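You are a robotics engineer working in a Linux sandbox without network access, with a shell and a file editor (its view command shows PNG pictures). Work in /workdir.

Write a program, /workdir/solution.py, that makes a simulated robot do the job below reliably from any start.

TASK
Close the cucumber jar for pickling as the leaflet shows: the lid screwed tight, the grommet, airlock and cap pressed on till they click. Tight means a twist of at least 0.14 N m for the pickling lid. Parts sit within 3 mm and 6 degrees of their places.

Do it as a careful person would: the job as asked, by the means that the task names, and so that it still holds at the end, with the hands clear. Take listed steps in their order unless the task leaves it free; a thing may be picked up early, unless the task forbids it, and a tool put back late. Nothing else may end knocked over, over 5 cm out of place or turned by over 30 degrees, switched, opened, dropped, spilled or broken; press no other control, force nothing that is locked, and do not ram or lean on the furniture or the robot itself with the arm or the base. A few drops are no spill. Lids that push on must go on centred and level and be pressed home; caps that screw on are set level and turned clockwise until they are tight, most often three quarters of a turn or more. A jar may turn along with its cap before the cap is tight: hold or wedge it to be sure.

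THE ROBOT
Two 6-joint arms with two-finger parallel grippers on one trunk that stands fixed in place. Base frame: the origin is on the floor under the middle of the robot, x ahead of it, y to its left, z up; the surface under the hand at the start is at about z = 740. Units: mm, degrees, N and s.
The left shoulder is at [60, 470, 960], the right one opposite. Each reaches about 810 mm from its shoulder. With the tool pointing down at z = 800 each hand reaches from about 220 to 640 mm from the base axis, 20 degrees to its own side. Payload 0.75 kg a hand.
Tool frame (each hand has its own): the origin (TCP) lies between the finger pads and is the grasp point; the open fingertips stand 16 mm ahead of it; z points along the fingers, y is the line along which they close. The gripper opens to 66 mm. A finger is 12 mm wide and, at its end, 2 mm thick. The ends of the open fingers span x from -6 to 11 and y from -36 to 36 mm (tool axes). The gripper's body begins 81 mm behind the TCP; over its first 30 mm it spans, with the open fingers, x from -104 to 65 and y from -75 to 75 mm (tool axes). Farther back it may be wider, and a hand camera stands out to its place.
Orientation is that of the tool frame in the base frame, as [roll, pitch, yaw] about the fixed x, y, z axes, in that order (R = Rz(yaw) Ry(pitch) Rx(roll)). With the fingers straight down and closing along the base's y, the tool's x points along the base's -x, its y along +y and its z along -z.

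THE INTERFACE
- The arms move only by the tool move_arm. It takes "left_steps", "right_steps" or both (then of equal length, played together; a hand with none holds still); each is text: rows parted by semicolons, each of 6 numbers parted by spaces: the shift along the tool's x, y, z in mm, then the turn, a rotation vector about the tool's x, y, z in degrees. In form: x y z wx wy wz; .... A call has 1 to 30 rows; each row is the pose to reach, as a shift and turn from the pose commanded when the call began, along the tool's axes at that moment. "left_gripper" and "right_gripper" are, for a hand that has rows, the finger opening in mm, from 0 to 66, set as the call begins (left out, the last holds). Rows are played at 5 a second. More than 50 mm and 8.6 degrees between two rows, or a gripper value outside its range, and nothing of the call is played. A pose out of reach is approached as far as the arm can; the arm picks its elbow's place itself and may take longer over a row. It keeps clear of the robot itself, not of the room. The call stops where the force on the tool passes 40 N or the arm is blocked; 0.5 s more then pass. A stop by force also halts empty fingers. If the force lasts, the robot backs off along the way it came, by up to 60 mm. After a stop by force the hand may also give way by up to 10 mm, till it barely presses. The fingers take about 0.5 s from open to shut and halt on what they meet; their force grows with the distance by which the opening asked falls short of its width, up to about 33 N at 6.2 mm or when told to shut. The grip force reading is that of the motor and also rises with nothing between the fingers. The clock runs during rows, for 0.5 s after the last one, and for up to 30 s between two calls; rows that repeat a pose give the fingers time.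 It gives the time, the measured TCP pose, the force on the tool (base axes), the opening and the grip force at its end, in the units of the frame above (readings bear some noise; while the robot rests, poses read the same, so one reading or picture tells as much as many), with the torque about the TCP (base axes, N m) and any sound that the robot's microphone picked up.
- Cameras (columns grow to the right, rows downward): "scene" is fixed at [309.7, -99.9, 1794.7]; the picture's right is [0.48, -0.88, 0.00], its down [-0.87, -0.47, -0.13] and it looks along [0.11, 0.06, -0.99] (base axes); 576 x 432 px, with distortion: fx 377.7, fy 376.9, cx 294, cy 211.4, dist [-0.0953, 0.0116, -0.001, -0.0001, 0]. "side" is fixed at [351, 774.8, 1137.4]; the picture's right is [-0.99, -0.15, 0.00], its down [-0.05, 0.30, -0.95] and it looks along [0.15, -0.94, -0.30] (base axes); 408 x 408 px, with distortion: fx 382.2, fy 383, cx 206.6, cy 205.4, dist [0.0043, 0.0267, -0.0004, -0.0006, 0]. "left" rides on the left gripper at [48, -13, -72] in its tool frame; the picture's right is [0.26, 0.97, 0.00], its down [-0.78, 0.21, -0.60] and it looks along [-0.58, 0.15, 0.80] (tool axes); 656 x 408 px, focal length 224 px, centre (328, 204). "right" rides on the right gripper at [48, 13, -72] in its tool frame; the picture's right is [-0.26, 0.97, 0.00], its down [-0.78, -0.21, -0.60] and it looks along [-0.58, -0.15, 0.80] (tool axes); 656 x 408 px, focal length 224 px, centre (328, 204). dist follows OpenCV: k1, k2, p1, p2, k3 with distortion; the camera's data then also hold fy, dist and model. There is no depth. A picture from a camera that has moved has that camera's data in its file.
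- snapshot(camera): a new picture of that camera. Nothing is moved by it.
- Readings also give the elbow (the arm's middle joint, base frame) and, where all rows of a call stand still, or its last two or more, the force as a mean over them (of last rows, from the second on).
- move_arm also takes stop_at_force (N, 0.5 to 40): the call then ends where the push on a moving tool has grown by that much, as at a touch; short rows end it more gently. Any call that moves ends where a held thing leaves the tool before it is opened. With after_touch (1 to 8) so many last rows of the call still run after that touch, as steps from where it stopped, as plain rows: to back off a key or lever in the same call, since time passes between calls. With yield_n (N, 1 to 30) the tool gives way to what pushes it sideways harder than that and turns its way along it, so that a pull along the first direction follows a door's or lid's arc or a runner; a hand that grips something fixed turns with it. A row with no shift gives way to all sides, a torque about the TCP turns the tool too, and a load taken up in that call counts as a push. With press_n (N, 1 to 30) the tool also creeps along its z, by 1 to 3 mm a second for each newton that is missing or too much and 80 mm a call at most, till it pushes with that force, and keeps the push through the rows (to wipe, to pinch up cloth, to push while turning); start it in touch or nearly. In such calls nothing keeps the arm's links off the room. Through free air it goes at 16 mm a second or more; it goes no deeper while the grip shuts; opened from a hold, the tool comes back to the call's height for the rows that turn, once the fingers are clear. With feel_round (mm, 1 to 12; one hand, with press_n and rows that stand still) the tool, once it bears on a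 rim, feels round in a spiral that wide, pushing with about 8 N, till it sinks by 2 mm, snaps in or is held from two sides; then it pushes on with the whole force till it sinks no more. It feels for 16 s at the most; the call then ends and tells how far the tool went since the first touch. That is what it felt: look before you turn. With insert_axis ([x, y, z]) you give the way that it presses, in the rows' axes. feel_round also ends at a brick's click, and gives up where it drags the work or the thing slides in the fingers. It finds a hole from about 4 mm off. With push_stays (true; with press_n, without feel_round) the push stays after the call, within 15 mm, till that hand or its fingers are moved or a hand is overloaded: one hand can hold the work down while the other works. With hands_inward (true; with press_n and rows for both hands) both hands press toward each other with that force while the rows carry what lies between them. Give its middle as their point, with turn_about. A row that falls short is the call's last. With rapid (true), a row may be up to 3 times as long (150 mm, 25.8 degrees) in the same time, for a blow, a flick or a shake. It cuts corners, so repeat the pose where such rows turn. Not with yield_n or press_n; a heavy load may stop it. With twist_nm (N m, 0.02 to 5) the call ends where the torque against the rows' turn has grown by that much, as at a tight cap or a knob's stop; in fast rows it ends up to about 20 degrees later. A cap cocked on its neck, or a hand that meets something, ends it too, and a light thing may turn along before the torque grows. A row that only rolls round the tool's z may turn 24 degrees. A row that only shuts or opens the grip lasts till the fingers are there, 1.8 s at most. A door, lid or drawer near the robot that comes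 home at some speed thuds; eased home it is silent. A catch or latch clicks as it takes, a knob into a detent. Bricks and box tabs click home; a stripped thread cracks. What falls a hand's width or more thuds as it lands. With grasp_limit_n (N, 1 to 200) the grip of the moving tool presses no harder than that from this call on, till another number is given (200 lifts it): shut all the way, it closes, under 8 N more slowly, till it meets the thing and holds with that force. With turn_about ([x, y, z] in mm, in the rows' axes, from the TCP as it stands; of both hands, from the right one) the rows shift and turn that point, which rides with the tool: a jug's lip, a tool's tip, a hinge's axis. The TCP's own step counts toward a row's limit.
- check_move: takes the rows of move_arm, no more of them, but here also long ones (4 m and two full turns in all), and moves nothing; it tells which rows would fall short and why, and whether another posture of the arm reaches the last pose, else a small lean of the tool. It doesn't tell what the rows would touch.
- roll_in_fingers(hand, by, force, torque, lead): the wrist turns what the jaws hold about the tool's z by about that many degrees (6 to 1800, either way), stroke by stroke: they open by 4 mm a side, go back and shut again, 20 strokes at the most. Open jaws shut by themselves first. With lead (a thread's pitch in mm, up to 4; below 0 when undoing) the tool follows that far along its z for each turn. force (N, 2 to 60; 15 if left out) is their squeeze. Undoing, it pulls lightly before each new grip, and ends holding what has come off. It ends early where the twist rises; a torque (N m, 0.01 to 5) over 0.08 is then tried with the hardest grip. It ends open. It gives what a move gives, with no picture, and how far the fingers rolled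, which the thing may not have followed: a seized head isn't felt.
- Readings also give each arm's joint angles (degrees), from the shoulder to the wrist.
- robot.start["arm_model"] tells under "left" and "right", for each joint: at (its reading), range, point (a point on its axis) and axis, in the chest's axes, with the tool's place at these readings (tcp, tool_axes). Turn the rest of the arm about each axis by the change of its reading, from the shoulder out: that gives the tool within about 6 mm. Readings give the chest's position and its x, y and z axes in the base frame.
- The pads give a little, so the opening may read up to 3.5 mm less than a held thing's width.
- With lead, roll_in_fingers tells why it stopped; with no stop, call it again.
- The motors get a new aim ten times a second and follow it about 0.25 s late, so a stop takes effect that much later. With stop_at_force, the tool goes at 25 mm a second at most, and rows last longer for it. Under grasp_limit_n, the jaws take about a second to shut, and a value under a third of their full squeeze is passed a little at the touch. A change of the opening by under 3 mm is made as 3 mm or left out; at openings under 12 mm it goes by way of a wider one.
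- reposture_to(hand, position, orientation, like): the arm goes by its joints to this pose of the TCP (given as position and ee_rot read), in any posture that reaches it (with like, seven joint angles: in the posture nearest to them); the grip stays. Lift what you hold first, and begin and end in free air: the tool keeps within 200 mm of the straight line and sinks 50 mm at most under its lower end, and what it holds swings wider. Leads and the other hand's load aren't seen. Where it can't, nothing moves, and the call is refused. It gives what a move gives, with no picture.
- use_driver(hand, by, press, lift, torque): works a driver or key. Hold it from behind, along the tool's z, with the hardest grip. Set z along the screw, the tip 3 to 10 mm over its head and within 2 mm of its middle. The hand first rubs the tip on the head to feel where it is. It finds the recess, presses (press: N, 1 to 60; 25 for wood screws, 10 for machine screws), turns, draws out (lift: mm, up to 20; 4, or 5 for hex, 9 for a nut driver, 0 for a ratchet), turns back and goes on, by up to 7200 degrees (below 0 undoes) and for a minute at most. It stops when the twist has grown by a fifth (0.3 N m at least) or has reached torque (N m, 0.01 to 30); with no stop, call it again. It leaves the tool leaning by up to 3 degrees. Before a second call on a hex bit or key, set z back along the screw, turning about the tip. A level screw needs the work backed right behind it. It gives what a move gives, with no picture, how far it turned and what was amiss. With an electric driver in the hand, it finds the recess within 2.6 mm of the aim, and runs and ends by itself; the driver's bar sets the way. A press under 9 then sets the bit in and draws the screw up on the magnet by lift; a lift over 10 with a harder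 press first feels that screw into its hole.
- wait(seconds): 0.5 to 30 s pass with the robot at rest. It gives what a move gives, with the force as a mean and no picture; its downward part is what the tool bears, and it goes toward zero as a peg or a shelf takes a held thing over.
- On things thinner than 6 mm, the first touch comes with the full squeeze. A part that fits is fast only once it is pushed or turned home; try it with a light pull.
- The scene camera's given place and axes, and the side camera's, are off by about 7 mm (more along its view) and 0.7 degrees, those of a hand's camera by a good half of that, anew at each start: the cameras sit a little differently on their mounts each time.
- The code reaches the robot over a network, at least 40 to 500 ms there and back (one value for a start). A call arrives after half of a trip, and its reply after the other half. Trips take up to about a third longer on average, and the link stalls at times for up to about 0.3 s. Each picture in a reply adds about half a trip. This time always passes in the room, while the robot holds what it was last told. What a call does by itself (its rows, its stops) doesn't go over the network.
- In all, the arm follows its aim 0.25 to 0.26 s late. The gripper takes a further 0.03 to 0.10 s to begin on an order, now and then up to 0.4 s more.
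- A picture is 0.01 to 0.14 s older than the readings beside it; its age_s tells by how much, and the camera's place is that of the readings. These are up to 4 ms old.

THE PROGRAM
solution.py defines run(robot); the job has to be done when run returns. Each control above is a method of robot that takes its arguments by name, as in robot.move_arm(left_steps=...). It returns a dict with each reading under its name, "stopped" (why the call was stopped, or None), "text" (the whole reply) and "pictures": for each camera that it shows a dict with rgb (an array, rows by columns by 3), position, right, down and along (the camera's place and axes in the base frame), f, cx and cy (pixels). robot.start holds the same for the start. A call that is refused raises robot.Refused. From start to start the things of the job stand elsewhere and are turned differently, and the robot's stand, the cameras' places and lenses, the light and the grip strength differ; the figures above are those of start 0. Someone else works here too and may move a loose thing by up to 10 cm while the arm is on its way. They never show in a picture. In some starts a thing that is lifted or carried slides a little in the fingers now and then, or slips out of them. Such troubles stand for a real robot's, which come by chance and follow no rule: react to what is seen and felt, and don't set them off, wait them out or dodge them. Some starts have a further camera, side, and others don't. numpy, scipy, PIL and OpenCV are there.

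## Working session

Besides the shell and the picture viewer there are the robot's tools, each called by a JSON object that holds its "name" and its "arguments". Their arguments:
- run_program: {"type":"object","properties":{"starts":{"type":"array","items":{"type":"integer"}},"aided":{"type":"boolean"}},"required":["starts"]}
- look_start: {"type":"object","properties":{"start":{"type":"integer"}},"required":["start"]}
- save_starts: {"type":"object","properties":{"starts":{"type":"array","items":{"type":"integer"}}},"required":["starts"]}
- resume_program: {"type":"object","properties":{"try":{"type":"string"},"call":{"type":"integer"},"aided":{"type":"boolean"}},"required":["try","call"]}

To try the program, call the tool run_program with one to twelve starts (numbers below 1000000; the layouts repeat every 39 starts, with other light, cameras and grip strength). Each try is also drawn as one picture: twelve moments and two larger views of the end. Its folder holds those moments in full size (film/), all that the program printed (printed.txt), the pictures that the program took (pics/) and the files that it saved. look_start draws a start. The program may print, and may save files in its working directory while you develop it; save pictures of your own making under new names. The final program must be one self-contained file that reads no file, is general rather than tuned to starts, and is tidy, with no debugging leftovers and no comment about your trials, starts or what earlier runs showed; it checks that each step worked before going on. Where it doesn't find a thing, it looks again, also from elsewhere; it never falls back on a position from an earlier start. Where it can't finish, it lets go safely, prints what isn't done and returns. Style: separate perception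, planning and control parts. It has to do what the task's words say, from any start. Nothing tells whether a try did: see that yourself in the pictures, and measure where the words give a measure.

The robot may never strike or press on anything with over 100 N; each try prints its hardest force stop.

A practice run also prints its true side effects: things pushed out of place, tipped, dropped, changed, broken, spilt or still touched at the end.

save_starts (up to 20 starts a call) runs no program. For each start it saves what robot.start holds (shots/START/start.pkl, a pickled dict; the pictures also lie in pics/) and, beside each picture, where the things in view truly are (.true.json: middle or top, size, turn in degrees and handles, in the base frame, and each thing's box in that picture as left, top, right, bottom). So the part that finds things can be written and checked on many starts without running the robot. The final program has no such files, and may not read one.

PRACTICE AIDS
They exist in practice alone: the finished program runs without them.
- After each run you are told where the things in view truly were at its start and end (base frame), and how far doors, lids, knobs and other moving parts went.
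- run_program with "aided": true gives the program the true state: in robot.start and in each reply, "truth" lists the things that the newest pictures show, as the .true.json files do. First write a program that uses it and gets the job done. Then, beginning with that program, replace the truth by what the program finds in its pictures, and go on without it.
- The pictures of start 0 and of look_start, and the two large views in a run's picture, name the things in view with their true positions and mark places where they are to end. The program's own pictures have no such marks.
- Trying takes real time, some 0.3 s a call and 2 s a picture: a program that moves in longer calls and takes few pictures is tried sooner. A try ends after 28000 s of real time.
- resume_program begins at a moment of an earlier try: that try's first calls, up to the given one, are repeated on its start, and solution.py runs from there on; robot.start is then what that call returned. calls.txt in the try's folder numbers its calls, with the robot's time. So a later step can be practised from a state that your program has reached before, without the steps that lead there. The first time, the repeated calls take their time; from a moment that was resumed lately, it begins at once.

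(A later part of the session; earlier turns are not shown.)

```bash
cd /workdir && cat dev/src/20_perception.py
```

```text
# =============================================================================================
# Perception: pictures, outlines and the calibration of the arms
# =============================================================================================

# Edges of a finger in the tool frame, y counted outward from its pad, and a hull round it.
FINGER_EDGES = np.array([[16.02, 16.65, -20.0], [7.99, 0.66, 18.51], [-2.04, 0.26, 17.51],
                         [-23.34, 5.92, -45.0]])
FINGER_HULL = np.vstack([FINGER_EDGES, [[18, 20, -24], [20, 34, -28], [22, 44, -45], [22, 6, -50],
                                        [-24, 6, -75], [0, 60, -60]]])
TABLE_GRID = np.stack(np.meshgrid(np.arange(160.0, 780, 4), np.arange(-620.0, 540, 4), [0.0]),
                      axis=-1).reshape(-1, 3)


def gauss_newton(errors, start, mean, stiffness, scale, rounds=2):
    """Robust least squares with a Gaussian prior; errors(x) has one row per measurement."""
    x = np.array(start, float)
    for _ in range(rounds):
        error = errors(x)
        slope = np.stack([errors(x + 1e-3 * step) - error for step in np.eye(len(x))], -1) * 1e3
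        weight = 1 / np.sqrt(1 + np.sum(error**2, axis=1, keepdims=True) / scale**2)
        slope = (slope * weight[..., None]).reshape(-1, len(x))
        information = slope.T @ slope
        x -= np.linalg.solve(information + stiffness,
                             slope.T @ (error * weight).ravel() + stiffness @ (x - mean))
    return x, information


def hand_camera(side):
    """The nominal place and axes of a hand's camera in its tool frame."""
    s = SIDES[side]
    along = unit(np.array([-0.5767, -0.1528 * s, 0.8025]))
    down = unit(np.cross(along, [-0.256 * s, 0.9667, 0.0]))
    return np.array([48.2, 12.8 * s, -72.1]), np.column_stack([np.cross(down, along), down, along])


def both_fingers(points, opening):
    points = points + [0.0, opening / 2, 0.0]
    return np.stack([points, points * [1, -1, 1]])


def sample(image, pixels):
    grid = pixels.reshape(-1, pixels.shape[-2], 2).astype(np.float32)
    parts = [cv2.remap(image, part, None, cv2.INTER_LINEAR, borderMode=cv2.BORDER_CONSTANT)
             for part in np.array_split(grid, len(grid) // 30000 + 1)]
    return np.concatenate(parts).reshape(pixels.shape[:-1] + image.shape[2:])


class View:
    """A picture and where it was taken from; Rig.aim puts in the calibrated pose."""

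    def __init__(self, camera, picture):
        self.camera = camera
        self.q = self.opening = None           # of the arm, if the camera rides on one
        self.image = cv2.GaussianBlur(picture["rgb"].astype(np.float32), (0, 0), 0.6)
        given = np.column_stack([picture["right"], picture["down"], picture["along"]])
        self.given_axes = self.axes = Rotation.from_matrix(given).as_matrix()
        self.given_place = self.place = np.array(picture["position"], float)
        self.given_focal = self.focal = np.array([picture["f"], picture.get("fy", picture["f"])])
        self.centre = np.array([picture["cx"], picture["cy"]]) - 0.5
        self.distortion = picture.get("dist")
        self.wood, self.free, self.cache = None, None, {}

    def project(self, points):
        local = (points - self.place) @ self.axes
        flat = np.clip(local[..., :2] / np.maximum(local[..., 2:], 1.0), -20, 20)
        if self.distortion is not None:
            squared = np.minimum(np.sum(flat**2, axis=-1, keepdims=True), 1.5)
            flat = flat * (1 + self.distortion[0] * squared + self.distortion[1] * squared**2)
        return flat * self.focal + self.centre

    def pixel_size(self, point):
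        return max((point - self.place) @ self.axes[:, 2], 20.0) / self.focal[0]

    def tones(self):
        red, green, blue = cv2.split(np.log(self.image + 12))
        return np.dstack([red - green, blue - green, green])

    def likeness(self, colour):
        """For each pixel, how well it fits a range of colour, from 0 to 1."""
        if colour not in self.cache:
            if "tones" not in self.cache:
                self.cache["tones"] = self.tones() - self.wood
            low, high = np.float32(colour)
            tones = self.cache["tones"]
            excess = (tones - np.clip(tones, low, high)) / np.float32([0.04, 0.05, 0.12])
            self.cache[colour] = np.exp(-0.5 * np.einsum("ijk,ijk->ij", excess, excess))
        return self.cache[colour]

    def paint(self, mask, points):
        """Blanks the convex outline of some points in a mask."""
        if np.min((points - self.place) @ self.axes[:, 2]) > 1:
            hull = cv2.convexHull(np.round(self.project(points)).astype(np.int32))
            cv2.fillConvexPoly(mask, hull, 0)

    def free_of(self, things):
        """The mask of what neither the fingers nor these things hide."""
        mask = self.free.copy()
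        for thing in things:
            rings = thing.hull(24)
            for pair in zip(rings, rings[1:]):
                self.paint(mask, np.vstack(pair))
        return cv2.erode(mask, np.ones((5, 5)), borderValue=0)

    def normals(self, points, tangents):
        """Directions in the picture across lines through these points."""
        return unit(self.project(points + 0.5 * tangents) - self.project(points))[:, ::-1] * [1, -1]

    def edges(self, points, tangents, reach):
        """The edge nearest to each point, within reach pixels: its pixel, normal and strength."""
        pixels, normals = self.project(points), self.normals(points, tangents)
        along = normals[:, ::-1] * [-1, 1]
        offsets = 0.5 * np.arange(-round(2 * reach) - 2, round(2 * reach) + 3)
        line = pixels[:, None] + normals[:, None] * offsets[:, None]
        colours = sum(sample(self.image, line + k * along[:, None]) for k in (-1, 0, 1)) / 3
        slope = np.linalg.norm(colours[:, 2:] - colours[:, :-2], axis=2)
        before, here, after, offsets = slope[:, :-2], slope[:, 1:-1], slope[:, 2:], offsets[2:-2]
        peaks = (here >= before) & (here >= after) & (here > 3)
        best = np.argmax(peaks * here * np.exp(-0.5 * (offsets / reach)**2), axis=1)
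        before, here, after = (a[np.arange(len(best)), best] for a in (before, here, after))
        bend = np.minimum(before - 2 * here + after, -1e-6)
        finer = np.clip(0.25 * (before - after) / bend, -0.3, 0.3)
        found = pixels + normals * (offsets[best] + finer)[:, None]
        return found, normals, peaks.any(axis=1) * np.minimum(here / 15, 1)


def wood_tone(views):
    """The table's colour as one camera shows it; other colours are judged against it."""
    tones = np.vstack([view.tones()[::4, ::4].reshape(-1, 3) for view in views])
    woody = (np.abs(tones[:, 0] - 0.4) < 0.26) & (np.abs(tones[:, 1] + 0.55) < 0.3)
    return np.median(tones[woody], axis=0)


def outline(thing, eye, spacing):
    """Points and tangents of the edges that show from the eye, and which of them are contours."""
    shape = thing.shape
    local = (eye - thing.foot) @ frame_along(thing.axis)
    distance, facing = np.hypot(local[0], local[1]), np.arctan2(local[1], local[0])
    corners = np.array(shape.profile, float)
    runs = np.roll(corners, -1, axis=0) - corners
    normals = unit(runs[:, ::-1] * [1, -1])
    rows = []

    def circle(radius):
        return np.linspace(0, 2 * np.pi, int(np.clip(2 * np.pi * radius / spacing, 16, 90)), False)

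    for i, (radius, height) in enumerate(corners):
        if radius > 0 and not shape.clear:
            angle = circle(radius)
            first, second = (n[0] * (distance * np.cos(angle) - radius) + n[1] * (local[2] - height)
                             > 0 for n in (normals[i - 1], normals[i]))
            shows = first | second if runs[i] @ normals[i - 1] < 0 else first & second
            rows += [(radius, height, a, 0, 0, c) for a, c in zip(angle[shows], (first ^ second)[shows])]
        if normals[i, 0] > 0.3:
            cosine = (radius - normals[i, 1] / normals[i, 0] * (local[2] - height)) / max(distance, 1e-6)
            count = int(min(np.linalg.norm(runs[i]) / spacing, 30)) if abs(cosine) < 1 else 0
            rows += [(*(corners[i] + runs[i] * (k + 0.5) / count), sign * np.arccos(cosine), *runs[i], 1)
                     for k in range(count) for sign in (-1, 1)]
    for radius, height in shape.rings:
        rows += [(radius, height, a, 0, 0, 1) for a in circle(radius)]
    radius, height, angle, outward, upward, contour = np.array(rows, float).T
    angle = angle + facing
    points = thing.points(radius, height, angle)
    onward = thing.points(radius + 1e-3 * outward, height + 1e-3 * upward,
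                          angle + 1e-3 * ((outward == 0) & (upward == 0)))
    shows = np.ones(len(points), bool) if shape.clear else ~hides(thing, points, eye)
    return points[shows], unit(onward - points)[shows], contour[shows] > 0


def hides(thing, points, eye):
    """Whether the thing itself lies between each of its points and the eye."""
    shape = thing.shape
    section = np.zeros((int(shape.height * 4) + 9, int(shape.radius * 4) + 9), np.float32)
    cv2.fillPoly(section, [np.round(np.array(shape.profile) * 4 + [0, 4]).astype(np.int32)], 1)
    steps = np.arange(1, np.hypot(shape.height, 2 * shape.radius), 1.2)[:, None]
    rays = (points - thing.foot)[:, None] + unit(eye - points)[:, None] * steps
    height = rays @ thing.axis
    radius = np.sqrt(np.maximum(np.sum(rays**2, axis=-1) - height**2, 0))
    inside = sample(cv2.erode(section, np.ones((3, 3))), np.stack([radius, height + 1], -1) * 4)
    return inside.max(axis=1) > 0.5


def skin(thing):
    """Points spread evenly just inside the part's surface."""
    corners = np.array(thing.shape.profile, float)
    area = np.linalg.norm(np.diff(corners, axis=0), axis=1) * (corners[1:, 0] + corners[:-1, 0])
    share = np.r_[0, np.cumsum(area + 1e-6)] / area.sum()
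    where = (np.arange(40) + 0.5) / 40
    radius, height = (np.interp(where, share, column) for column in corners.T)
    return thing.points(0.85 * radius, height, 2.4 * np.arange(40))


def surround(thing):
    """A level ring of points a little outside the part."""
    hull = thing.hull().reshape(-1, 3) - thing.middle
    angle = np.linspace(0, 2 * np.pi, 20, endpoint=False)
    ways = np.column_stack([np.cos(angle), np.sin(angle), 0 * angle])
    support = hull[np.argmax(hull @ ways.T, axis=0)] * [1, 1, 0]
    return thing.middle + support + ways * (7 + 0.3 * np.ptp(hull[:, 2]))


def table_scores(view, thing, shifts):
    """How well the part, shifted over the table, fits the colours of a view; NaN where unseen."""
    def mean(points, *colours):
        pixels = view.project(points + shifts[:, None])
        free = sample(view.free, pixels)
        total = np.where(free.mean(axis=1) > 0.6, free.sum(axis=1), np.nan)
        return [np.sum(free * sample(view.likeness(c), pixels), axis=1) / total for c in colours]

    inside, = mean(skin(thing), thing.shape.colour)
    alike, wood = mean(surround(thing), thing.shape.colour, WOOD_COLOUR)
    return inside * np.minimum(wood / 0.45, 1) - alike


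def search_table(views, poses, taken=()):
    """Shifts these poses of a part from the origin all over the table, judging them by colour.

    Gives the best pose and its mean score in the views.
    """
    start, shape = poses[0], poses[0].shape
    votes, voters = np.zeros((2, len(TABLE_GRID)))
    for view in views:
        pixels = view.project(start.middle + TABLE_GRID)[:, None]
        width = int(shape.radius / view.pixel_size(np.array([400, 0, TABLE_Z]))) // 2 * 2 + 3
        patches = cv2.blur(view.likeness(shape.colour), (min(width, 31),) * 2)
        near_wood = cv2.blur(view.likeness(WOOD_COLOUR), (min(4 * width, 99),) * 2) > 0.15
        votes += sample(patches * near_wood * view.free, pixels)[:, 0]
        voters += sample(view.free, pixels)[:, 0]
    hopeful = votes > 0.25 * voters + 0.03 * len(views)
    for other in taken:
        hopeful &= np.linalg.norm((TABLE_GRID - other.middle)[:, :2], axis=1) > other.shape.radius
    shifts = TABLE_GRID[hopeful]
    best = (None, 0.0)
    for thing in poses if len(shifts) else ():
        scores = np.array([table_scores(view, thing, shifts) for view in views])
        scores = np.nansum(scores, axis=0) / (np.isfinite(scores).sum(axis=0) + 0.1 * len(views))
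        if scores.max() > best[1]:
            best = (thing.moved(shifts[np.argmax(scores)]), scores.max())
    return best


@dataclass(frozen=True)
class Fit:
    """A part's pose as one view shows it."""
    thing: Thing
    support: float             # share of the visible contour that lies on an edge
    visible: float             # share of the contour that is in sight
    colour: float              # share of the visible body that has the part's colour
    surprise: float            # the squared distance from the guess, in likely errors
    information: np.ndarray    # of the middle's place, from the edges alone

    @property
    def good(self):
        return self.support > 0.55 and self.visible > 0.3 and self.colour > 0.3

    def merit(self):
        return self.good + self.support + 0.3 * self.colour - 0.005 * self.surprise


def displaced(points, middle, moves):
    """Points shifted and turned about a middle, by one move (mm, degrees) or each of many."""
    turns = np.swapaxes(turn(moves[..., 3:]), -1, -2)
    return middle + moves[..., None, :3] + (points - middle) @ turns


class Matcher:
    """Matches a part's outline to a view.

    Each row of spread is one likely error of the guess; x tells how much there is of each.
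    """

    def __init__(self, view, guess, spread, cover):
        self.view, self.guess, self.spread = view, guess, spread
        self.free = view.free_of(cover)
        self.pixel = view.pixel_size(guess.middle)
        self.colour = view.likeness(guess.shape.colour)

    def posed(self, x):
        guess = self.guess
        foot, tip = displaced(np.array([guess.foot, guess.at(1.0)]), guess.middle, x @ self.spread)
        return Thing(guess.shape, foot, tip - foot)

    def mean_in_sight(self, values, pixels):
        seen = sample(self.free, pixels)
        return np.sum(seen * values, axis=1) / (seen.sum(axis=1) + 5)

    def merits(self, thing, moves, reach):
        """For each move, how much the picture changes across the contour, within reach pixels."""
        view = self.view
        points, tangents, contour = outline(thing, view.place, max(3 * self.pixel, 2))
        points, tangents = points[contour], tangents[contour]
        across = reach * view.normals(points, tangents)
        pixels = view.project(displaced(points, thing.middle, moves))

        def change(image):
            return sample(image, pixels + across) - sample(image, pixels - across)

        merit = np.minimum(np.linalg.norm(change(view.image), axis=-1) / (10 + 8 * reach), 1)
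        if not thing.shape.clear:
            merit += np.abs(change(self.colour))
        body = view.project(displaced(skin(thing), thing.middle, moves))
        return (self.mean_in_sight(merit, pixels)
                + min(reach / 3, 1) * self.mean_in_sight(sample(self.colour, body), body))

    def search(self):
        """The x that does best among random ones, drawn from ever narrower ranges."""
        x, random = np.zeros(len(self.spread)), np.random.default_rng(0)
        doubt = np.linalg.norm(self.spread[:, :3], axis=1).max() / self.pixel
        breadth, lengths = 1.5, np.linspace(0, 1, 300)[:, None]**0.5
        for reach in [r for r in (12, 6, 3, 1.5) if r < 0.7 * doubt] + [0.8, 0.8]:
            steps = random.normal(size=(300, len(x))) * lengths * breadth
            merit = self.merits(self.posed(x), steps @ self.spread, reach)
            merit -= 0.005 * np.sum((x + steps)**2, axis=1)
            x = x + steps[np.argsort(merit)[-3:]].mean(axis=0)
            breadth = min(0.6 * breadth, 2 * reach / doubt)
        return x

    def refine(self, x):
        """The fit that comes of drawing the outline from x to the edges nearest to it."""
        view, shape = self.view, self.guess.shape
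        for reach in (1, 1) if shape.clear else (2.5, 1.5, 1.5):
            thing = self.posed(x)
            points, tangents, contour = outline(thing, view.place, 2.5 * self.pixel)
            sight = sample(self.free, view.project(points)[None])[0] > 0.9
            found, normals, strength = view.edges(points, tangents, reach)
            weight = sight * strength * np.where(contour, 1, 0.5)
            weight *= 3 / np.sqrt(max(weight.sum() / 25, 1))
            scale = weight.max() + 1e-6

            def errors(move):
                miss = view.project(displaced(points, thing.middle, move)) - found
                return (weight * np.sum(miss * normals, axis=1))[:, None]

            step, _ = gauss_newton(lambda change: errors(change @ self.spread), 0 * x, -x,
                                   np.eye(len(x)), 0.3 * reach * scale)
            x = x + step
        _, information = gauss_newton(errors, step @ self.spread, 0, np.eye(6), 0.5 * scale, 1)
        thing = self.posed(x)
        body = view.project(skin(thing))[None]
        colour = sample(self.colour * self.free, body).sum() / max(sample(self.free, body).sum(), 3)
        return Fit(thing, *self.support(thing), colour, x @ x, information[:3, :3])

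    def support(self, thing):
        """The share of the contour in sight that lies on an edge, and the share in sight."""
        points, tangents, contour = outline(thing, self.view.place, 2.5 * self.pixel)
        points, tangents = points[contour], tangents[contour]
        pixels, slack = self.view.project(points), max(0.9, thing.shape.haze / self.pixel)
        sight = sample(self.free, pixels[None])[0] > 0.9
        found, _, strength = self.view.edges(points, tangents, slack + 0.6)
        close = np.linalg.norm(found - pixels, axis=1) < slack
        return np.sum(sight * close * np.minimum(2 * strength, 1)) / max(sight.sum(), 8), sight.mean()


def fit_outline(view, guess, spread, cover=()):
    """The better of two fits: the one nearest to the guess, and the one that a search finds."""
    matcher = Matcher(view, guess, spread, cover)
    return max(map(matcher.refine, (np.zeros(len(spread)), matcher.search())), key=Fit.merit)


def stem_contrast(view, airlock):
    """How much bluer the picture is on the airlock's stem than beside it; 0 if out of sight."""
    stem = airlock.at(np.arange(3.0, 18, 2)[:, None])
    across = 10 * unit(np.cross(airlock.axis, airlock.foot - view.place))
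    pixels = view.project(np.array([stem, stem + across, stem - across]))
    red, _, blue = np.moveaxis(np.log(sample(view.image, pixels) + 12), -1, 0)
    on, *beside = np.mean(blue - red, axis=1)
    return (on - max(beside)) * (sample(view.free, pixels).min() > 0.5)


def spread_of(level=0.0, height=0.0, lean=0.0, heading=0.0):
    """Likely errors of a pose in the room, in mm and degrees."""
    rows = np.diag([level, level, height, lean, lean, heading]).astype(float)
    return rows[rows.any(axis=1)]


@dataclass
class Sighting:
    """Where a camera saw a landmark, in the camera's own frame."""
    view: View
    landmark: int
    point: np.ndarray
    root: np.ndarray           # turns an error of the point into units of its scatter


class Rig:
    """What is known of the errors of the arms and cameras, refined by every sighting.

    Each camera has 16 values: 6 joint offsets, the shift of its arm's base, the shift and turn
    on its mount, and the error of its focal length in percent.
    """
    HAND_DOUBT = np.array([0.8, 0.35, 0.35, 2.5, 2.5, 2.5, 6, 6, 4, 3.3, 3.3, 3.3, .3, .3, .3, .4])
    FIXED_DOUBT = np.array([1e-3] * 9 + [9, 9, 9, 0.7, 0.7, 0.7, 0.5])

    def __init__(self):
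        self.forget()

    def forget(self):
        doubts = {"left": self.HAND_DOUBT, "right": self.HAND_DOUBT, "scene": self.FIXED_DOUBT}
        self.values = {camera: np.zeros(16) for camera in doubts}
        self.priors = {camera: (np.zeros(16), np.diag(doubt**-2.0)) for camera, doubt in doubts.items()}
        self.wood, self.landmarks, self.sightings = {}, [], []

    def chain(self, side, q):
        """The true elbow, wrist, TCP and tool axes at these readings."""
        *points, axes = arm_chain(side, q + self.values[side][:6])
        return *(point + self.values[side][6:9] for point in points), axes

    def tool(self, side, q):
        return self.chain(side, q)[2:]

    def joints(self, side, tcp, axes):
        """The readings at which the tool truly has this pose."""
        return arm_joints(side, tcp - self.values[side][6:9], axes) - self.values[side][:6]

    def mount(self, side, values=None):
        values = self.values[side] if values is None else values
        place, axes = hand_camera(side)
        return place + values[9:12], turn(values[12:15]) @ axes

    def camera_poses(self, views, values):
        camera = views[0].camera
        if camera not in SIDES:
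            return (np.array([view.given_place for view in views]) + values[9:12],
                    turn(values[12:15]) @ np.array([view.given_axes for view in views]))
        _, _, tcp, tool = arm_chain(camera, np.array([view.q for view in views]) + values[:6])
        place, axes = self.mount(camera, values)
        return tcp + values[6:9] + tool @ place, tool @ axes

    def aim(self, view):
        """Gives a view its calibrated pose, its reference colour and the mask of the fingers."""
        values = self.values[view.camera]
        (view.place,), (view.axes,) = self.camera_poses([view], values)
        view.focal = view.given_focal * (1 + values[15] / 100)
        view.wood = self.wood[view.camera]
        view.free = np.ones(view.image.shape[:2], np.float32)
        if view.camera in SIDES:
            tcp, axes = self.tool(view.camera, view.q)
            for hull in both_fingers(FINGER_HULL, view.opening):
                view.paint(view.free, tcp + hull @ axes.T)
        return view

    def learn_mount(self, views):
        """Finds how a hand's camera sits on its mount from the edges of the open fingers."""
        side, view = views[0].camera, copy(views[0])
        view.image = np.mean([v.image for v in views], axis=0)
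        runs = np.diff(FINGER_EDGES, axis=0)
        picks = [(i, t) for i, line in enumerate(((.1, .93, 20), (.25, .75, 8), (.06, .9, 26)))
                 for t in np.linspace(*line)]
        points = both_fingers(np.array([FINGER_EDGES[i] + t * runs[i] for i, t in picks]), view.opening)
        tangents = both_fingers(unit(runs[[i for i, _ in picks]]), 0)
        points, tangents = points.reshape(-1, 3), tangents.reshape(-1, 3)

        def pixels(values):
            view.place, view.axes = self.mount(side, values)
            view.focal = view.given_focal * (1 + values[15] / 100)
            return view.project(points)

        values = np.zeros(16)
        outward = unit(pixels(values) - view.project(points + tangents))[:, ::-1] * [-1, 1]
        outward *= np.repeat([2.5, -2.5], len(picks))[:, None]
        shifts = np.stack(np.meshgrid(*[np.arange(-11.0, 12)] * 2, np.arange(-10.5, 11, 1.5)), -1).reshape(-1, 1, 3)
        light, trial = np.log(view.image.max(axis=2) + 20), view.project(points - shifts)
        steps = sample(light, trial + outward) - sample(light, trial - outward)
        values[9:12] = shifts[np.argmax(np.abs(steps.mean(axis=1))), 0]
        mean, stiffness = self.priors[side]
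        for reach in (5, 3, 2, 2):
            pixels(values)
            found, normals, strength = view.edges(points, tangents, reach)
            values, information = gauss_newton(
                lambda x: (1.5 * strength * np.sum((pixels(x) - found) * normals, axis=1))[:, None],
                values, mean, stiffness, reach / 3)
        self.values[side], self.priors[side] = values, (values, stiffness + information)

    def add_landmark(self, point):
        self.landmarks.append(np.array(point, float))
        return len(self.landmarks) - 1

    def add_sighting(self, view, landmark, thing, information=None):
        ray = thing.middle - view.place
        pixel = view.pixel_size(thing.middle)
        along = np.outer(unit(ray), unit(ray))
        depth = 0.5 + 0.4 * pixel * np.linalg.norm(ray) / thing.shape.radius
        if information is None:
            scatter = (2 + pixel)**2 * np.eye(3) + (0.2 * np.linalg.norm(ray))**2 * along
        else:
            scatter = np.linalg.inv(information + 1e-4 * np.eye(3)) + (0.2 + 0.2 * pixel)**2 * np.eye(3) + depth**2 * along
        root = np.linalg.cholesky(np.linalg.inv(view.axes.T @ scatter @ view.axes)).T
        point = ray @ view.axes * np.r_[view.focal / view.given_focal, 1]
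        self.sightings.append(Sighting(view, landmark, point, root))

    def adjust(self, scales=(2.5,)):
        """Refits the errors and the landmarks to all sightings; returns each one's misfit."""
        cameras = list(self.values)
        groups = [[s for s in self.sightings if s.view.camera == camera] for camera in cameras]
        heights = np.array(self.landmarks)[:, 2]
        size = 16 * len(cameras)

        def errors(x):
            marks, rows = np.column_stack([x[size:].reshape(-1, 2), heights]), []
            for group, values in zip(groups, x[:size].reshape(-1, 16)):
                if group:
                    places, axes = self.camera_poses([s.view for s in group], values)
                    local = np.einsum("ni,nij->nj", marks[[s.landmark for s in group]] - places, axes)
                    local[:, :2] *= 1 + values[15] / 100
                    rows.append(np.einsum("nij,nj->ni", [s.root for s in group], local - [s.point for s in group]))
            return np.vstack(rows)

        marks = np.array(self.landmarks)[:, :2].ravel()
        x = np.concatenate([*self.values.values(), marks])
        mean = np.concatenate([*(self.priors[camera][0] for camera in cameras), marks])
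        stiffness = block_diag(*(self.priors[camera][1] for camera in cameras), 1e-4 * np.eye(len(marks)))
        for scale in scales:
            x, _ = gauss_newton(errors, x, mean, stiffness, scale)
        self.values = dict(zip(cameras, x[:size].reshape(-1, 16)))
        self.landmarks = list(np.column_stack([x[size:].reshape(-1, 2), heights]))
        return np.linalg.norm(errors(x), axis=1)
```

```bash
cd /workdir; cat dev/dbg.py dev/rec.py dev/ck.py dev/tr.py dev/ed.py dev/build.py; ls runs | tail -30
```

```text
import os as _os, time as _time, traceback as _tb
NAME={'jar':'cucumber jar','press':'pickle press','weight':'pickling weight','lid':'pickling lid','grommet':'grommet','airlock':'airlock','float':'airlock float','cap':'airlock cap','block':'airlock block'}
DBG=dict(t=0,pic=0,ims={},robot=None)
def log(*a): print('%3d %5.1f'%(DBG['robot'].n,DBG['t']),*a,file=DBG['f'],flush=True)
def _wrap(cls,name,after=None,before=None):
    f=getattr(cls,name)
    def g(*a,**k):
        if before: before(*a,**k)
        r=f(*a,**k)
        if after: after(r,*a,**k)
        return r
    setattr(cls,name,g)
def tilt_of(h): return np.degrees(np.arctan2(-h.axis[0],-h.axis[2]))
def _sent(st,b,commands,opening=None,**k):
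    r=DBG['robot'].last; DBG['t']=r['time_s']; side=list(commands)[0]; a=b.arms[side]; p=arm_chain(side,a.q)[2]
    ex={k:str(v)[:90] for k,v in r.items() if k in('heard','stopped') and v is not None}
    log('  mv',side[0],len(commands[side]),'p',p.round(1),'F',a.force.round(1),'tz',a.torque[2],'g',a.opening,a.squeeze,{k:v for k,v in k.items() if not k.endswith(('steps','gripper','_n'))} or '',ex or '')
_wrap(Body,'send',_sent)
_fit=fit_outline
def fit_outline(view,guess,spread,cover=()):
    f=_fit(view,guess,spread,cover)
    if getattr(view,'n',0) and view.pixel_size(guess.middle)<1.0:
        d=f.thing.foot-guess.foot
        if _sys._getframe(2).f_code.co_name!='sight': log('    fit p%d'%view.n,guess.shape.name,'%.2f/%.2f/%.2f'%(f.support,f.visible,f.colour),'d',d.round(1),'%.1f deg'%angle_between(f.thing.axis,guess.axis),'foot',f.thing.foot.round(1),'' if f.good else 'BAD')
        im=DBG['ims'].setdefault(view.n,{}); im[guess.shape.name]=(view.project(outline(f.thing,view.place,4*view.pixel_size(guess.middle))[0]),f.good)
        out=np.clip(255*(view.image/255)**.8,0,255).astype(np.uint8)[:,:,::-1].copy()
        for uv,good in im.values():
            for x,y in np.round(uv).astype(int):
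                if 0<=x<out.shape[1] and 0<=y<out.shape[0]: out[y,x]=(255,0,255) if good else (0,0,255)
        cv2.putText(out,str(view.n),(3,14),0,.5,(255,255,0),1); cv2.imwrite('p%03d.png'%view.n,out)
    return f
def _pic(v,b,c):
    if DBG.get('on'): v.n=DBG['robot'].n; cv2.imwrite('p%03d.png'%v.n,np.clip(v.image,0,255).astype(np.uint8)[:,:,::-1])
_wrap(Body,'picture',_pic)
_wrap(Skills,'survey',lambda r,j:(DBG.update(on=1),log('SURVEY',*['%s %s'%(k.name,t.middle[:2].round()) for k,t in j.world.things.items()])))
_wrap(Skills,'pick',None,lambda j,s:log('PICK',s.held.shape.name,s.side,'tilt %.0f head %.0f cost %.1f'%(tilt_of(s.held),s.heading,s.cost),j.world.things[s.held.shape].middle.round(1)))
_wrap(Skills,'grasp',lambda r,j,s,t:log('HELD',(j.load.foot-s.held.foot).round(1),j.load.axis))
_wrap(Skills,'watch_load',lambda r,j,v:j.hold is DBG['h'] or log('SLID',(j.load.foot-DBG['h'].held.foot).round(1),'%.1f deg'%angle_between(j.load.axis,DBG['h'].held.axis)),lambda j,v:DBG.update(h=j.hold))
for _n in ('sweep','find_jar','set_down','centre','put_aside','back_off'): _wrap(Skills,_n,None,lambda *a,_n=_n,**k:log(_n.upper()))
for _n in ('insert','screw','press_home','inspect','locate','leave'): _wrap(Job,_n,None,lambda *a,_n=_n,**k:log(_n.upper()))
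_wrap(Job,'stray',lambda r,j,s:(log('STRAY %.1f'%r,(j.world.things[s].foot-j.world.things[JAR].foot)[:2].round(1))))
_wrap(Job,'lower',lambda r,*a:log('LOWERED',r))
_wrap(Job,'place',None,lambda j,s:checkpoint(j,s.name))
def _tr(s,*a): log('TROUBLE',*a)
Trouble.__init__=_tr
def truth(*names):
    T=DBG['robot'].snapshot(camera='scene').get('truth') or []
    log('TRUTH',*['%s %s %s yaw %s tilt %s |'%(n,t['centre'],t['foot_top_z'],t['yaw'],t['tilt']) for n in names for t in T if t['name']==NAME[n]])
class _P(_pk.Pickler):
    def persistent_id(s,o):
        if isinstance(o,Shape): return o.name
        if isinstance(o,Recorder): return 'ROBOT'
    def reducer_override(s,o):
        if isinstance(o,type) and globals().get(o.__name__) is o and o.__module__==Job.__module__: return eval,('__import__("builtins")._G["%s"]'%o.__name__,)
        if isinstance(o,View): return _pk.copyreg._reconstructor if 0 else __import__('copyreg')._reconstructor,(View,object,None),{**o.__dict__,'image':np.zeros(o.image.shape[:2]+(0,),np.uint8),'free':None,'cache':{}}
        return NotImplemented
class _U(_pk.Unpickler):
    def persistent_load(s,n): return DBG['robot'] if n=='ROBOT' else globals()[n.upper()]
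__import__('builtins')._G=globals()
def checkpoint(job,tag,extra=None):
    n=DBG['robot'].n; log('CHECKPOINT',tag,'call',n)
    with open('ck_%s.pkl'%tag,'wb') as f: _P(f).dump((job,extra,n))
def restore(path):
    job,extra,DBG['robot'].n=_U(open('/workdir/runs/'+path+'.pkl','rb')).load(); DBG['on']=1
    for a in job.body.arms.values(): a.__dict__.setdefault('bias',np.zeros(6))
    return job,extra
def begin(robot):
    DBG['f']=open('log.txt','w'); DBG['robot']=Recorder(robot); return DBG['robot']
_wrap(Skills,'step',lambda r,*a,**k:log('    off',r.round(1)))
_wrap(Job,'swing',lambda r,*a,**k:log('    swung',r[0].round(0)))
_wrap(Planner,'stroke',lambda r,*a:log('STROKE',r[0].side,'tilt %.0f head %.0f cost %.1f'%(tilt_of(r[0].held),r[0].heading,r[0].cost),r[1]))
_run=run
def run(robot):
    try: _run(begin(robot))
    except Exception: log('CRASH',_tb.format_exc()); raise
    log('END')
import pickle as _pk, sys as _sys
np.set_printoptions(precision=2, suppress=True, linewidth=170)
class Recorder:
    """Writes every call and reply to rec.pkl (a stream of pickles)."""
    def __init__(s, robot):
        s._r=robot; s.start=robot.start; s.Refused=robot.Refused; s.f=open('rec.pkl','wb'); s.n=0; s.last=robot.start; s.put('start',{},robot.start)
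    def put(s,name,kw,r):
        r=dict(r); r['pictures']={k:dict(p,rgb=cv2.imencode('.png',p['rgb'],[cv2.IMWRITE_PNG_COMPRESSION,1])[1]) for k,p in (r.get('pictures') or {}).items()}
        _pk.dump((name,kw,r),s.f); s.f.flush()
    def __getattr__(s,name):
        def call(**kw):
            r=getattr(s._r,name)(**kw); s.n+=1; s.put(name,kw,r); s.last=r; return r
        return call
"""Offline: load a checkpoint of a run and its recording."""
import sys,os,pickle,numpy as np
sys.path.insert(0,'/workdir/dev')
from load import *
import builtins
G={'__name__':'solx'}
import types
mod=types.ModuleType('solx'); sys.modules['solx']=mod
exec(compile(open('/workdir/dev/sol.py').read(),'sol.py','exec'),mod.__dict__)
globals().update({k:v for k,v in mod.__dict__.items() if not k.startswith('__')})
builtins._G=mod.__dict__
np.set_printoptions(precision=2,suppress=True,linewidth=170)
class U(pickle.Unpickler):
    def persistent_load(s,n): return None if n=='ROBOT' else mod.__dict__[n.upper()]
def ck(run,tag): return U(open(f'/workdir/runs/{run}/ck_{tag}.pkl','rb')).load()[0]
def rec(run): return load('/workdir/runs/'+run)
def qof(r,side):
    return arm_joints(side,np.array(r[side+'_position'],float),Rotation.from_euler('xyz',r[side+'_ee_rot'],degrees=True).as_matrix())
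def viewof(job,L,n):
    name,kw,r=L[n]; cam=kw['camera']
    op=next(x[2][cam+'_grip_width'] for x in L[n::-1] if cam+'_grip_width' in x[2]) if cam in SIDES else None
    v=View(cam,r['pictures'][cam])
    if cam in SIDES: a=Arm(cam,L[0][2]); a.opening=op; a.read_view(v)
    return job.rig.aim(v)
"""tr.py run from to [name..]: log lines between two call numbers, with the truth."""
import sys; sys.path.insert(0,'/workdir/dev')
from load import *
run,a,b=sys.argv[1],int(sys.argv[2]),int(sys.argv[3]); names=sys.argv[4:]
L=load('/workdir/runs/'+run); done=set(); last={}
for line in open(f'/workdir/runs/{run}/log.txt'):
    try: n=int(line.split()[0])
    except Exception: continue
    if a<=n<=b:
        w=line.split(); o=' '.join(w[:1]+w[2:])[:150].replace('[ ','[')
        if n not in done and n<len(L):
            done.add(n)
            for t in L[n][2].get('truth') or []:
                s='%s t%s'%(np.array(t['centre'],int),t.get('tilt'))
                if any(t['name'].endswith(x) for x in names) and last.get(t['name'])!=s: o+='  T %s %s'%(t['name'].split()[-1][:3],s); last[t['name']]=s
        if w[2]=='off': print('   ',' '.join(w[2:]),end='\n')
        else: print(o)
def sub(path,old,new):
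    path=path if '/' in path else {'G':'dev/src/10_geometry.py','T':'dev/src/15_parts.py','P':'dev/src/20_perception.py','W':'dev/src/25_world.py','L':'dev/src/30_planning.py','C':'dev/src/40_control.py','S':'dev/src/45_skills.py','J':'dev/src/50_job.py'}[path]
    s=open(path).read(); assert s.count(old)==1,(path,s.count(old),old[:70]); open(path,'w').write(s.replace(old,new))
"""build.py [extra.py ...]: concatenates dev/src/*.py (+ dev extras) into solution.py; always writes dev/sol.py (clean)."""
import sys,glob
src='\n\n'.join(open(f).read().rstrip('\n')+'\n' for f in sorted(glob.glob('dev/src/*.py')))
open('dev/sol.py','w').write(src)
if sys.argv[1:]!=['lib']:
    for e in sys.argv[1:]: src+='\n\n'+open('dev/'+e).read()
    open('solution.py','w').write(src); compile(src,'solution.py','exec')
print(len(src.splitlines()),'lines')
011_start5
011_start7
012_start16
013_start16
014_start16
015_start16
016_start1
016_start2
017_start16
018_start16
019_start12
019_start2
019_start4
019_start9
020_start0
020_start1
020_start2
020_start3
020_start4
020_start5
020_start6
020_start7
021_start10
021_start11
021_start12
021_start13
021_start14
021_start15
021_start8
021_start9
```

```bash
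cd /workdir && cat dev/t_hold.py dev/replay.py dev/t_fits.py dev/pm.py; cat dev/mock.py | head -150
```

```text
"""t_hold.py run..: the true middle of the held part in the tool frame, at each picture while it is held."""
import sys; sys.path.insert(0,'/workdir/dev')
from ck import *
NAME={'jar':'cucumber jar','press':'pickle press','weight':'pickling weight','lid':'pickling lid','grommet':'grommet','airlock':'airlock','float':'airlock float','cap':'airlock cap','block':'airlock block'}
def tr(r,name): return next((t for t in r.get('truth') or [] if t['name']==NAME[name]),None)
def gauge(job,r):
    A=[];B=[]
    for sh,t in job.world.things.items():
        x=tr(r,sh.name)
        if x and sh not in (BLOCK,) and np.linalg.norm(t.middle-x['centre'])<15: A.append(x['centre'][:2]);B.append(t.middle[:2])
    A=np.array(A);B=np.array(B); a=A-A.mean(0); b=B-B.mean(0); th=np.arctan2(np.sum(a[:,0]*b[:,1]-a[:,1]*b[:,0]),np.sum(a*b))
    R=about(2,np.degrees(th)); t=np.r_[B.mean(0),0]-R@np.r_[A.mean(0),0]
    return lambda p:R@np.array(p)+t
if __name__=='__main__':
  for run in sys.argv[1:]:
    L=rec(run); lines=[l.split() for l in open(f'/workdir/runs/{run}/log.txt') if l.split() and l.split()[0].isdigit()]
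    part=None; out=None; print(run)
    for w in lines:
        n=int(w[0])
        if w[2]=='CHECKPOINT': part=w[3]; job=ck(run,part); g=gauge(job,L[n][2]) if part in('press','weight') else g
        if w[2]=='PICK': side=w[4]
        if w[2]=='HELD':
            if out: print(out)
            e0=None; out='  %-7s'%part; holding=True; last=-1
        if out and holding and n!=last and (w[2] in('HELD','fit') or w[2]=='mv' and 'stopped' in ' '.join(w)):
            last=n; r=next(x[2] for x in L[n::-1] if side+'_position' in x[2]); t=tr(r,part)
            tcp,ax=job.rig.tool(side,qof(r,side))
            if t:
                e=(g(t['centre'])-tcp)@ax
                if e0 is None: e0=e
                if np.linalg.norm(e-e0)<25: out+=' %d:(%.0f,%.0f t%s)'%(n,*(e-e0)[[0,2]],t['tilt'])
        if w[2]=='SLID' and out: out+=' SLID'+''.join(' '.join(w[3:]).replace('[ ','['))
        if w[2] in('LEAVE','SET_DOWN') or w[2]=='TROUBLE' and 'slipped' in w: holding=False
    print(out)
"""replay.py SOLFILE run... : replays recordings through the same code, dumps all fit_outline calls."""
import sys,os,pickle,types,numpy as np
sys.path.insert(0,'/workdir/dev')
from load import load
os.makedirs('/workdir/fits',exist_ok=True)
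for run in sys.argv[2:]:
    m=types.ModuleType('solr'); sys.modules['solr']=m
    exec(compile(open(sys.argv[1]).read(),'sol.py','exec'),m.__dict__)
    L=load('/workdir/runs/'+run)
    class R:
        class Refused(Exception): pass
        start=L[0][2]; n=0
        def __getattr__(s,name):
            def call(**kw):
                R.n+=1
                if R.n>=len(L) or L[R.n][0]!=name: raise SystemError('diverged %d'%R.n)
                return L[R.n][2]
            return call
    out=[]; f0=m.fit_outline
    T=lambda t:(t.shape.name,t.foot,t.axis)
    pic=m.Body.picture
    def picture(b,c):
        v=pic(b,c); v.n=R.n; return v
    m.Body.picture=picture
    def fit(view,guess,spread,cover=()):
        f=f0(view,guess,spread,cover)
        names=[sys._getframe(k).f_code.co_name for k in (1,2,3)]
        out.append(dict(n=view.n,camera=view.camera,opening=view.opening,place=view.place,axes=view.axes,focal=view.focal,wood=view.wood,free=np.packbits(view.free>0.5),guess=T(guess),spread=spread,cover=[T(c) for c in cover],by=names,old=(T(f.thing),f.support,f.visible,f.colour)))
        return f
    m.fit_outline=fit
    try: m.run(R())
    except SystemError as e: print(e)
    print(run,R.n,len(L),len(out)); pickle.dump(out,open(f'/workdir/fits/{run}.pkl','wb'))
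"""Re-evaluates the dumped fits (dev/replay.py) with the current fitter -> /tmp/fits_<run>.pkl"""
import sys; sys.path.insert(0,'/workdir/dev')
from ck import *
import time
TH=lambda t:Thing(globals()[t[0].upper()],t[1],t[2])
def cases(run,keep=lambda c:True):
    L=rec(run); V={}
    for c in pickle.load(open(f'/workdir/fits/{run}.pkl','rb')):
        if not keep(c): continue
        if c['n'] not in V: V={c['n']:View(c['camera'],L[c['n']][2]['pictures'][c['camera']],c['opening'])}
        v=V[c['n']]; v.place,v.axes,v.focal,v.wood=c['place'],c['axes'],c['focal'],c['wood']
        v.free=np.unpackbits(c['free'])[:v.image.shape[0]*v.image.shape[1]].reshape(v.image.shape[:2]).astype(np.float32)
        yield c,v,TH(c['guess']),[TH(t) for t in c['cover']]
def draw(v,things,sc=3,size=(200,136)):
    uv=v.project(things[0].middle); x,y=int(np.clip(uv[0]-size[0]/2,0,v.image.shape[1]-size[0])),int(np.clip(uv[1]-size[1]/2,0,v.image.shape[0]-size[1]))
    im=cv2.resize(np.clip(v.image[y:y+size[1],x:x+size[0]],0,255).astype(np.uint8),None,fx=sc,fy=sc,interpolation=cv2.INTER_CUBIC)
    for t,col in zip(things,((255,0,255),(0,255,255),(255,0,0))):
        for p in (v.project(outline(t,v.place,3*v.pixel_size(t.middle))[0])-[x,y]+.5)*sc: cv2.circle(im,tuple(int(a) for a in p),1,col,-1)
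    return im
if __name__=='__main__':
  for run in sys.argv[1:]:
    out=[]; t0=time.time()
    for c,v,g,cov in cases(run,lambda c:c['n']>18):
        f=fit_outline(v,g,c['spread'],cov); o=TH(c['old'][0])
        out.append(dict(run=run,n=c['n'],name=g.shape.name,by=c['by'],pix=v.pixel_size(g.middle),old=c['old'][1:],new=(f.support,f.visible,f.colour),d_old=o.foot-g.foot,d_new=f.thing.foot-g.foot,a_old=angle_between(o.axis,g.axis),a_new=angle_between(f.thing.axis,g.axis),ray=unit(g.middle-v.place),sur=f.surprise))
    pickle.dump(out,open(f'/tmp/fits_{run}.pkl','wb')); print(run,len(out),'%.0f s'%(time.time()-t0))
"""pm.py run:n[:x,y,w,h] ... -> /tmp/m.png (montage of overlays)"""
import sys,cv2,numpy as np
ims=[]
for a in sys.argv[1:]:
    p=a.split(':'); im=cv2.imread(f'/workdir/runs/{p[0]}/p{int(p[1]):03d}.png')
    if len(p)>2:
        if p[2]=='z':
            m=(im[...,1]==0)&(im[...,2]==255); ys,xs=np.nonzero(m); cx,cy=(int(np.median(xs)),int(np.median(ys))) if len(xs) else (328,204)
            x,y,w,h=np.clip(cx-109,0,656-218),np.clip(cy-68,0,408-136),218,136
        else: x,y,w,h=map(int,p[2].split(','))
        im=cv2.resize(im[y:y+h,x:x+w],(656,408),interpolation=cv2.INTER_CUBIC)
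    cv2.putText(im,a,(60,14),0,.5,(255,255,0),1); ims.append(im)
c=2 if len(ims)<=6 else 3
while len(ims)%c: ims.append(ims[0]*0)
cv2.imwrite('/tmp/m.png',np.vstack([np.hstack(ims[i:i+c]) for i in range(0,len(ims),c)]))
"""Offline smoke test: crude kinematic robot, perception replaced by truth. python3 dev/mock.py 0 1 2 [-v]"""
import sys,os,pickle,traceback,time,io
sys.path.insert(0,'dev'); from load import *
G={'__name__':'solution'}; exec(compile(open('solution.py').read(),'solution.py','exec'),G); globals().update({k:v for k,v in G.items() if not k.startswith('__')})
NM={'cucumber jar':JAR,'pickle press':PRESS,'pickling weight':WEIGHT,'pickling lid':LID,'grommet':GROMMET,'airlock':AIRLOCK,'airlock float':FLOAT,'airlock cap':CAP,'airlock block':BLOCK}
SEATZ={PRESS:862,WEIGHT:865.5,LID:899,GROMMET:920,AIRLOCK:918,FLOAT:950,CAP:1001}
class Mock:
    class Refused(Exception): pass
    def __init__(s,n):
        s.start=pickle.load(open(f'shots/{n}/start.pkl','rb')); T=truth0(n); s.t=0; s.calls=0; s.pics=0; s.things={}; s.rnd=np.random.default_rng(n)
        for k,sh in NM.items():
            if k in T:
                t=T[k]; ax=about(2,t['yaw']+90)[:,0] if t.get('tilt',0)>45 else UP
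                s.things[sh]=resting(sh,t['centre'],ax)
        L=T.get('pickling leaflet'); aw=about(2,L['yaw']+90)[:,0] if L else None
        s.leaflet=Leaflet(np.r_[L['centre'][:2],740]-aw*75,aw,210.) if L else None
        s.q={};s.P={};s.R={};s.g={};s.held={};s.F={};s.tq={};s.turn=0;s.clicked=set();s.hit=set()
        for side in SIDES:
            q=np.delete(s.start[side+'_joint angles'],2); s.q[side]=q; s.P[side],s.R[side]=arm_chain(side,q+gravity_lead(q))[2:]; s.g[side]=66.; s.held[side]=None; s.F[side]=np.zeros(3); s.tq[side]=np.zeros(3)
    def on(s,t): return np.linalg.norm(t.foot[:2]-s.things[JAR].foot[:2])<20 and t.shape is not JAR
    def move_arm(s,**k):
        s.calls+=1; stop=None; text=''; n=0
        for side in SIDES:
            if side+'_steps' not in k: continue
            rows=np.array([r.split() for r in k[side+'_steps'].split(';')],float); n=len(rows); assert n<=30 and np.isfinite(rows).all(),'rows'
            d=np.vstack([np.zeros(6),rows]); Rs=turn(d[:,3:]); rel=rotvec_of(np.swapaxes(Rs[:-1],1,2)@Rs[1:])
            if np.linalg.norm(np.diff(d[:,:3],axis=0),axis=1).max()>50 or np.linalg.norm(rel,axis=1).max()>8.6: raise s.Refused('row too long %s %s'%(np.linalg.norm(np.diff(d[:,:3],axis=0),axis=1).max(),np.linalg.norm(rel,axis=1).max()))
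            tcp,ax=arm_chain(side,s.q[side])[2:]
            if side+'_gripper' in k:
                g=k[side+'_gripper']; assert 0<=g<=66; h=s.held[side]
                if h and g>s.g[side]+1:
                    t=s.things[h.shape]; s.held[side]=None
                    if s.on(t): s.things[h.shape]=Thing(h.shape,np.r_[(t if h.shape in (PRESS,WEIGHT,FLOAT) else s.things[JAR]).foot[:2],s.seat(h.shape)])
                    else: s.things[h.shape]=resting(h.shape,t.middle,UP if t.axis[2]>.9 else t.axis)
                if not s.held[side]:
                    was=s.g[side]; s.g[side]=g
                    for sh,t in s.things.items():
                        if sh in GRIPS and g<2*GRIPS[sh][0].radius-3<was and np.linalg.norm(t.at(GRIPS[sh][0].height)-tcp-ax@[2.5,0,12])<(9.5 if sh is not AIRLOCK else 22) and not (s.held[side] and sh is PRESS):
                            s.held[side]=t.seen_from(tcp,ax); s.g[side]=2*GRIPS[sh][0].radius-1
            P0,R0=s.P[side],s.R[side]
            for row in rows:
                s.P[side],s.R[side]=P0+R0@row[:3],R0@turn(row[3:]); c=arm_joints(side,s.P[side],s.R[side]); assert np.isfinite(c).all(),'out of reach'
                c=c-gravity_lead(s.q[side]*.3+c*.7)+s.rnd.normal(size=6)*[.05,.05,.1,.12,.12,.1]; q0=s.q[side]; q=np.clip(q0,c-JOINT_FRICTION,c+JOINT_FRICTION)
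                tcp,ax=arm_chain(side,q)[2:]; h=s.held[side]; depth=0; top=None
                if h:
                    t=h.carried(tcp,ax); depth=s.seat(h.shape)-t.foot[2] if s.on(t) else 740-t.hull()[...,2].min(); top=h.shape
                elif s.g[side]<30:
                    tip=tcp+ax@[3,0,18]; st=[t for t in s.things.values() if s.on(t) and np.linalg.norm(tip[:2]-t.foot[:2])<35 and s.g[side]<2*GRIPS[t.shape][0].radius-3]
                    if st: t=max(st,key=lambda t:t.at(t.shape.height)[2]); depth=t.at(t.shape.height)[2]-tip[2]; top=t.shape
                s.F[side]=np.zeros(3); s.tq[side]=np.zeros(3)
                if depth>0:
                    s.F[side]=UP*min(depth*(2 if depth<8 else 1),38); q=arm_joints(side,tcp+depth*UP,ax) if depth<4 else (q0 if top is not LID else arm_joints(side,tcp+depth*UP,ax))
                    if top in (GROMMET,AIRLOCK,CAP) and s.F[side][2]>16 and top not in s.clicked and (top is AIRLOCK or not h): s.clicked.add(top); text='sound: click'
                s.q[side]=q
                if h:
                    s.things[h.shape]=t=h.carried(*arm_chain(side,q)[2:])
                    if h.shape is LID and s.on(t) and t.foot[2]<902:
                        s.turn=min(s.turn-rotvec_of(arm_chain(side,q)[3]@arm_chain(side,q0)[3].T)[2],440)
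                        if s.turn==440:
                            s.tq[side]=UP*.32
                            if 'twist_nm' in k: stop='torque'; s.P[side],s.R[side]=arm_chain(side,q+gravity_lead(q))[2:]; break
                pl=s.planner
                others=[t for t in s.things.values() if not (h and t.shape is h.shape)]
                gap=pl.clearance(side,q[None],s.g[side],None,(),others)[0]
                if gap<-4.5: s.hit.add((s.calls,round(gap)))
        s.t+=.2*n+.8
        return s.reply(stop,text)
    def seat(s,sh): return SEATZ[sh]-(max(s.turn,0)/55 if sh is LID else 1.5*(sh in s.clicked))
    def reply(s,stop=None,text=''):
        r=dict(stopped=stop,text=text,time_s=s.t,pictures={})
        if text: r['heard']='snap'
        for side in SIDES:
            tcp,ax=arm_chain(side,s.q[side])[2:]
            r.update({side+'_position':tcp,side+'_ee_rot':Rotation.from_matrix(ax).as_euler('xyz',degrees=True),side+'_grip_width':s.g[side],side+'_grip_force':20.*bool(s.held[side]),side+'_ft_force':s.F[side],side+'_torque':s.tq[side]})
        return r
    def snapshot(s,camera):
        s.pics+=1; s.t+=.6; p=dict(s.start['pictures'][camera])
        if camera in SIDES:
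            tcp,ax=arm_chain(camera,s.q[camera])[2:]; pl,A=hand_camera(camera); A=ax@A; p.update(position=tcp+ax@pl,right=A[:,0],down=A[:,1],along=A[:,2])
        return dict(pictures={camera:p},truth=[])
M=[None]
def calibrate(w,views):
    for c in w.rig.values: w.rig.wood[c]=np.zeros(3,np.float32)
    for v in views: w.rig.aim(v)
    w.things.update(M[0].things); w.leaflet=M[0].leaflet; M[0].planner=Planner(w); return True
def fit(view,guess,spread,cover=()):
    t=M[0].things[guess.shape]; vis=np.mean(sample(view.free_of(cover),view.project(outline(t,view.place,5)[0])[None]))
    if vis<.4 and view.camera in SIDES: M[0].hit.add((M[0].calls,guess.shape.name,round(vis,2)))
    return Fit(t,.9*(np.linalg.norm(t.middle-guess.middle)<15),.9,.9,0.,np.eye(3))
def search(w,poses,views): return M[0].things.get(poses[0].shape)
G["stem_contrast"]=lambda *a:0; World.calibrate=calibrate; World.sight=lambda *a,**k:None; World.adjust=lambda *a,**k:None; World.search=search; G['fit_outline']=fit; G['find_leaflet']=lambda *a:M[0].leaflet
if '_fit' in G: G['checkpoint']=lambda *a:None
cv2.imwrite=lambda *a:None
if __name__=='__main__':
  a=[x for x in sys.argv[1:] if x!='-v']
  for n in (range(39) if a==['all'] else map(int,a)):
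    os.chdir('/workdir'); m=M[0]=Mock(n); m.planner=Planner(World()); os.makedirs('/tmp/mock/%d'%n,exist_ok=True); os.chdir('/tmp/mock/%d'%n); t0=time.time(); msg='ok'
    try: G['run'](m)
    except Exception as e: msg=repr(e)+' '+' < '.join('%s:%d'%(f.name,f.lineno) for f in traceback.extract_tb(e.__traceback__)[::-1][:7] if f.name!='g')
    print(n,msg,'sim %.0f calls %d pics %d cpu %.0f'%(m.t,m.calls,m.pics,time.time()-t0),'on',sum(m.on(t) for t in m.things.values()),'clicks',len(m.clicked),'turn %.0f'%m.turn,sorted(m.hit,key=lambda h:h[0])[:8],flush=True)
```

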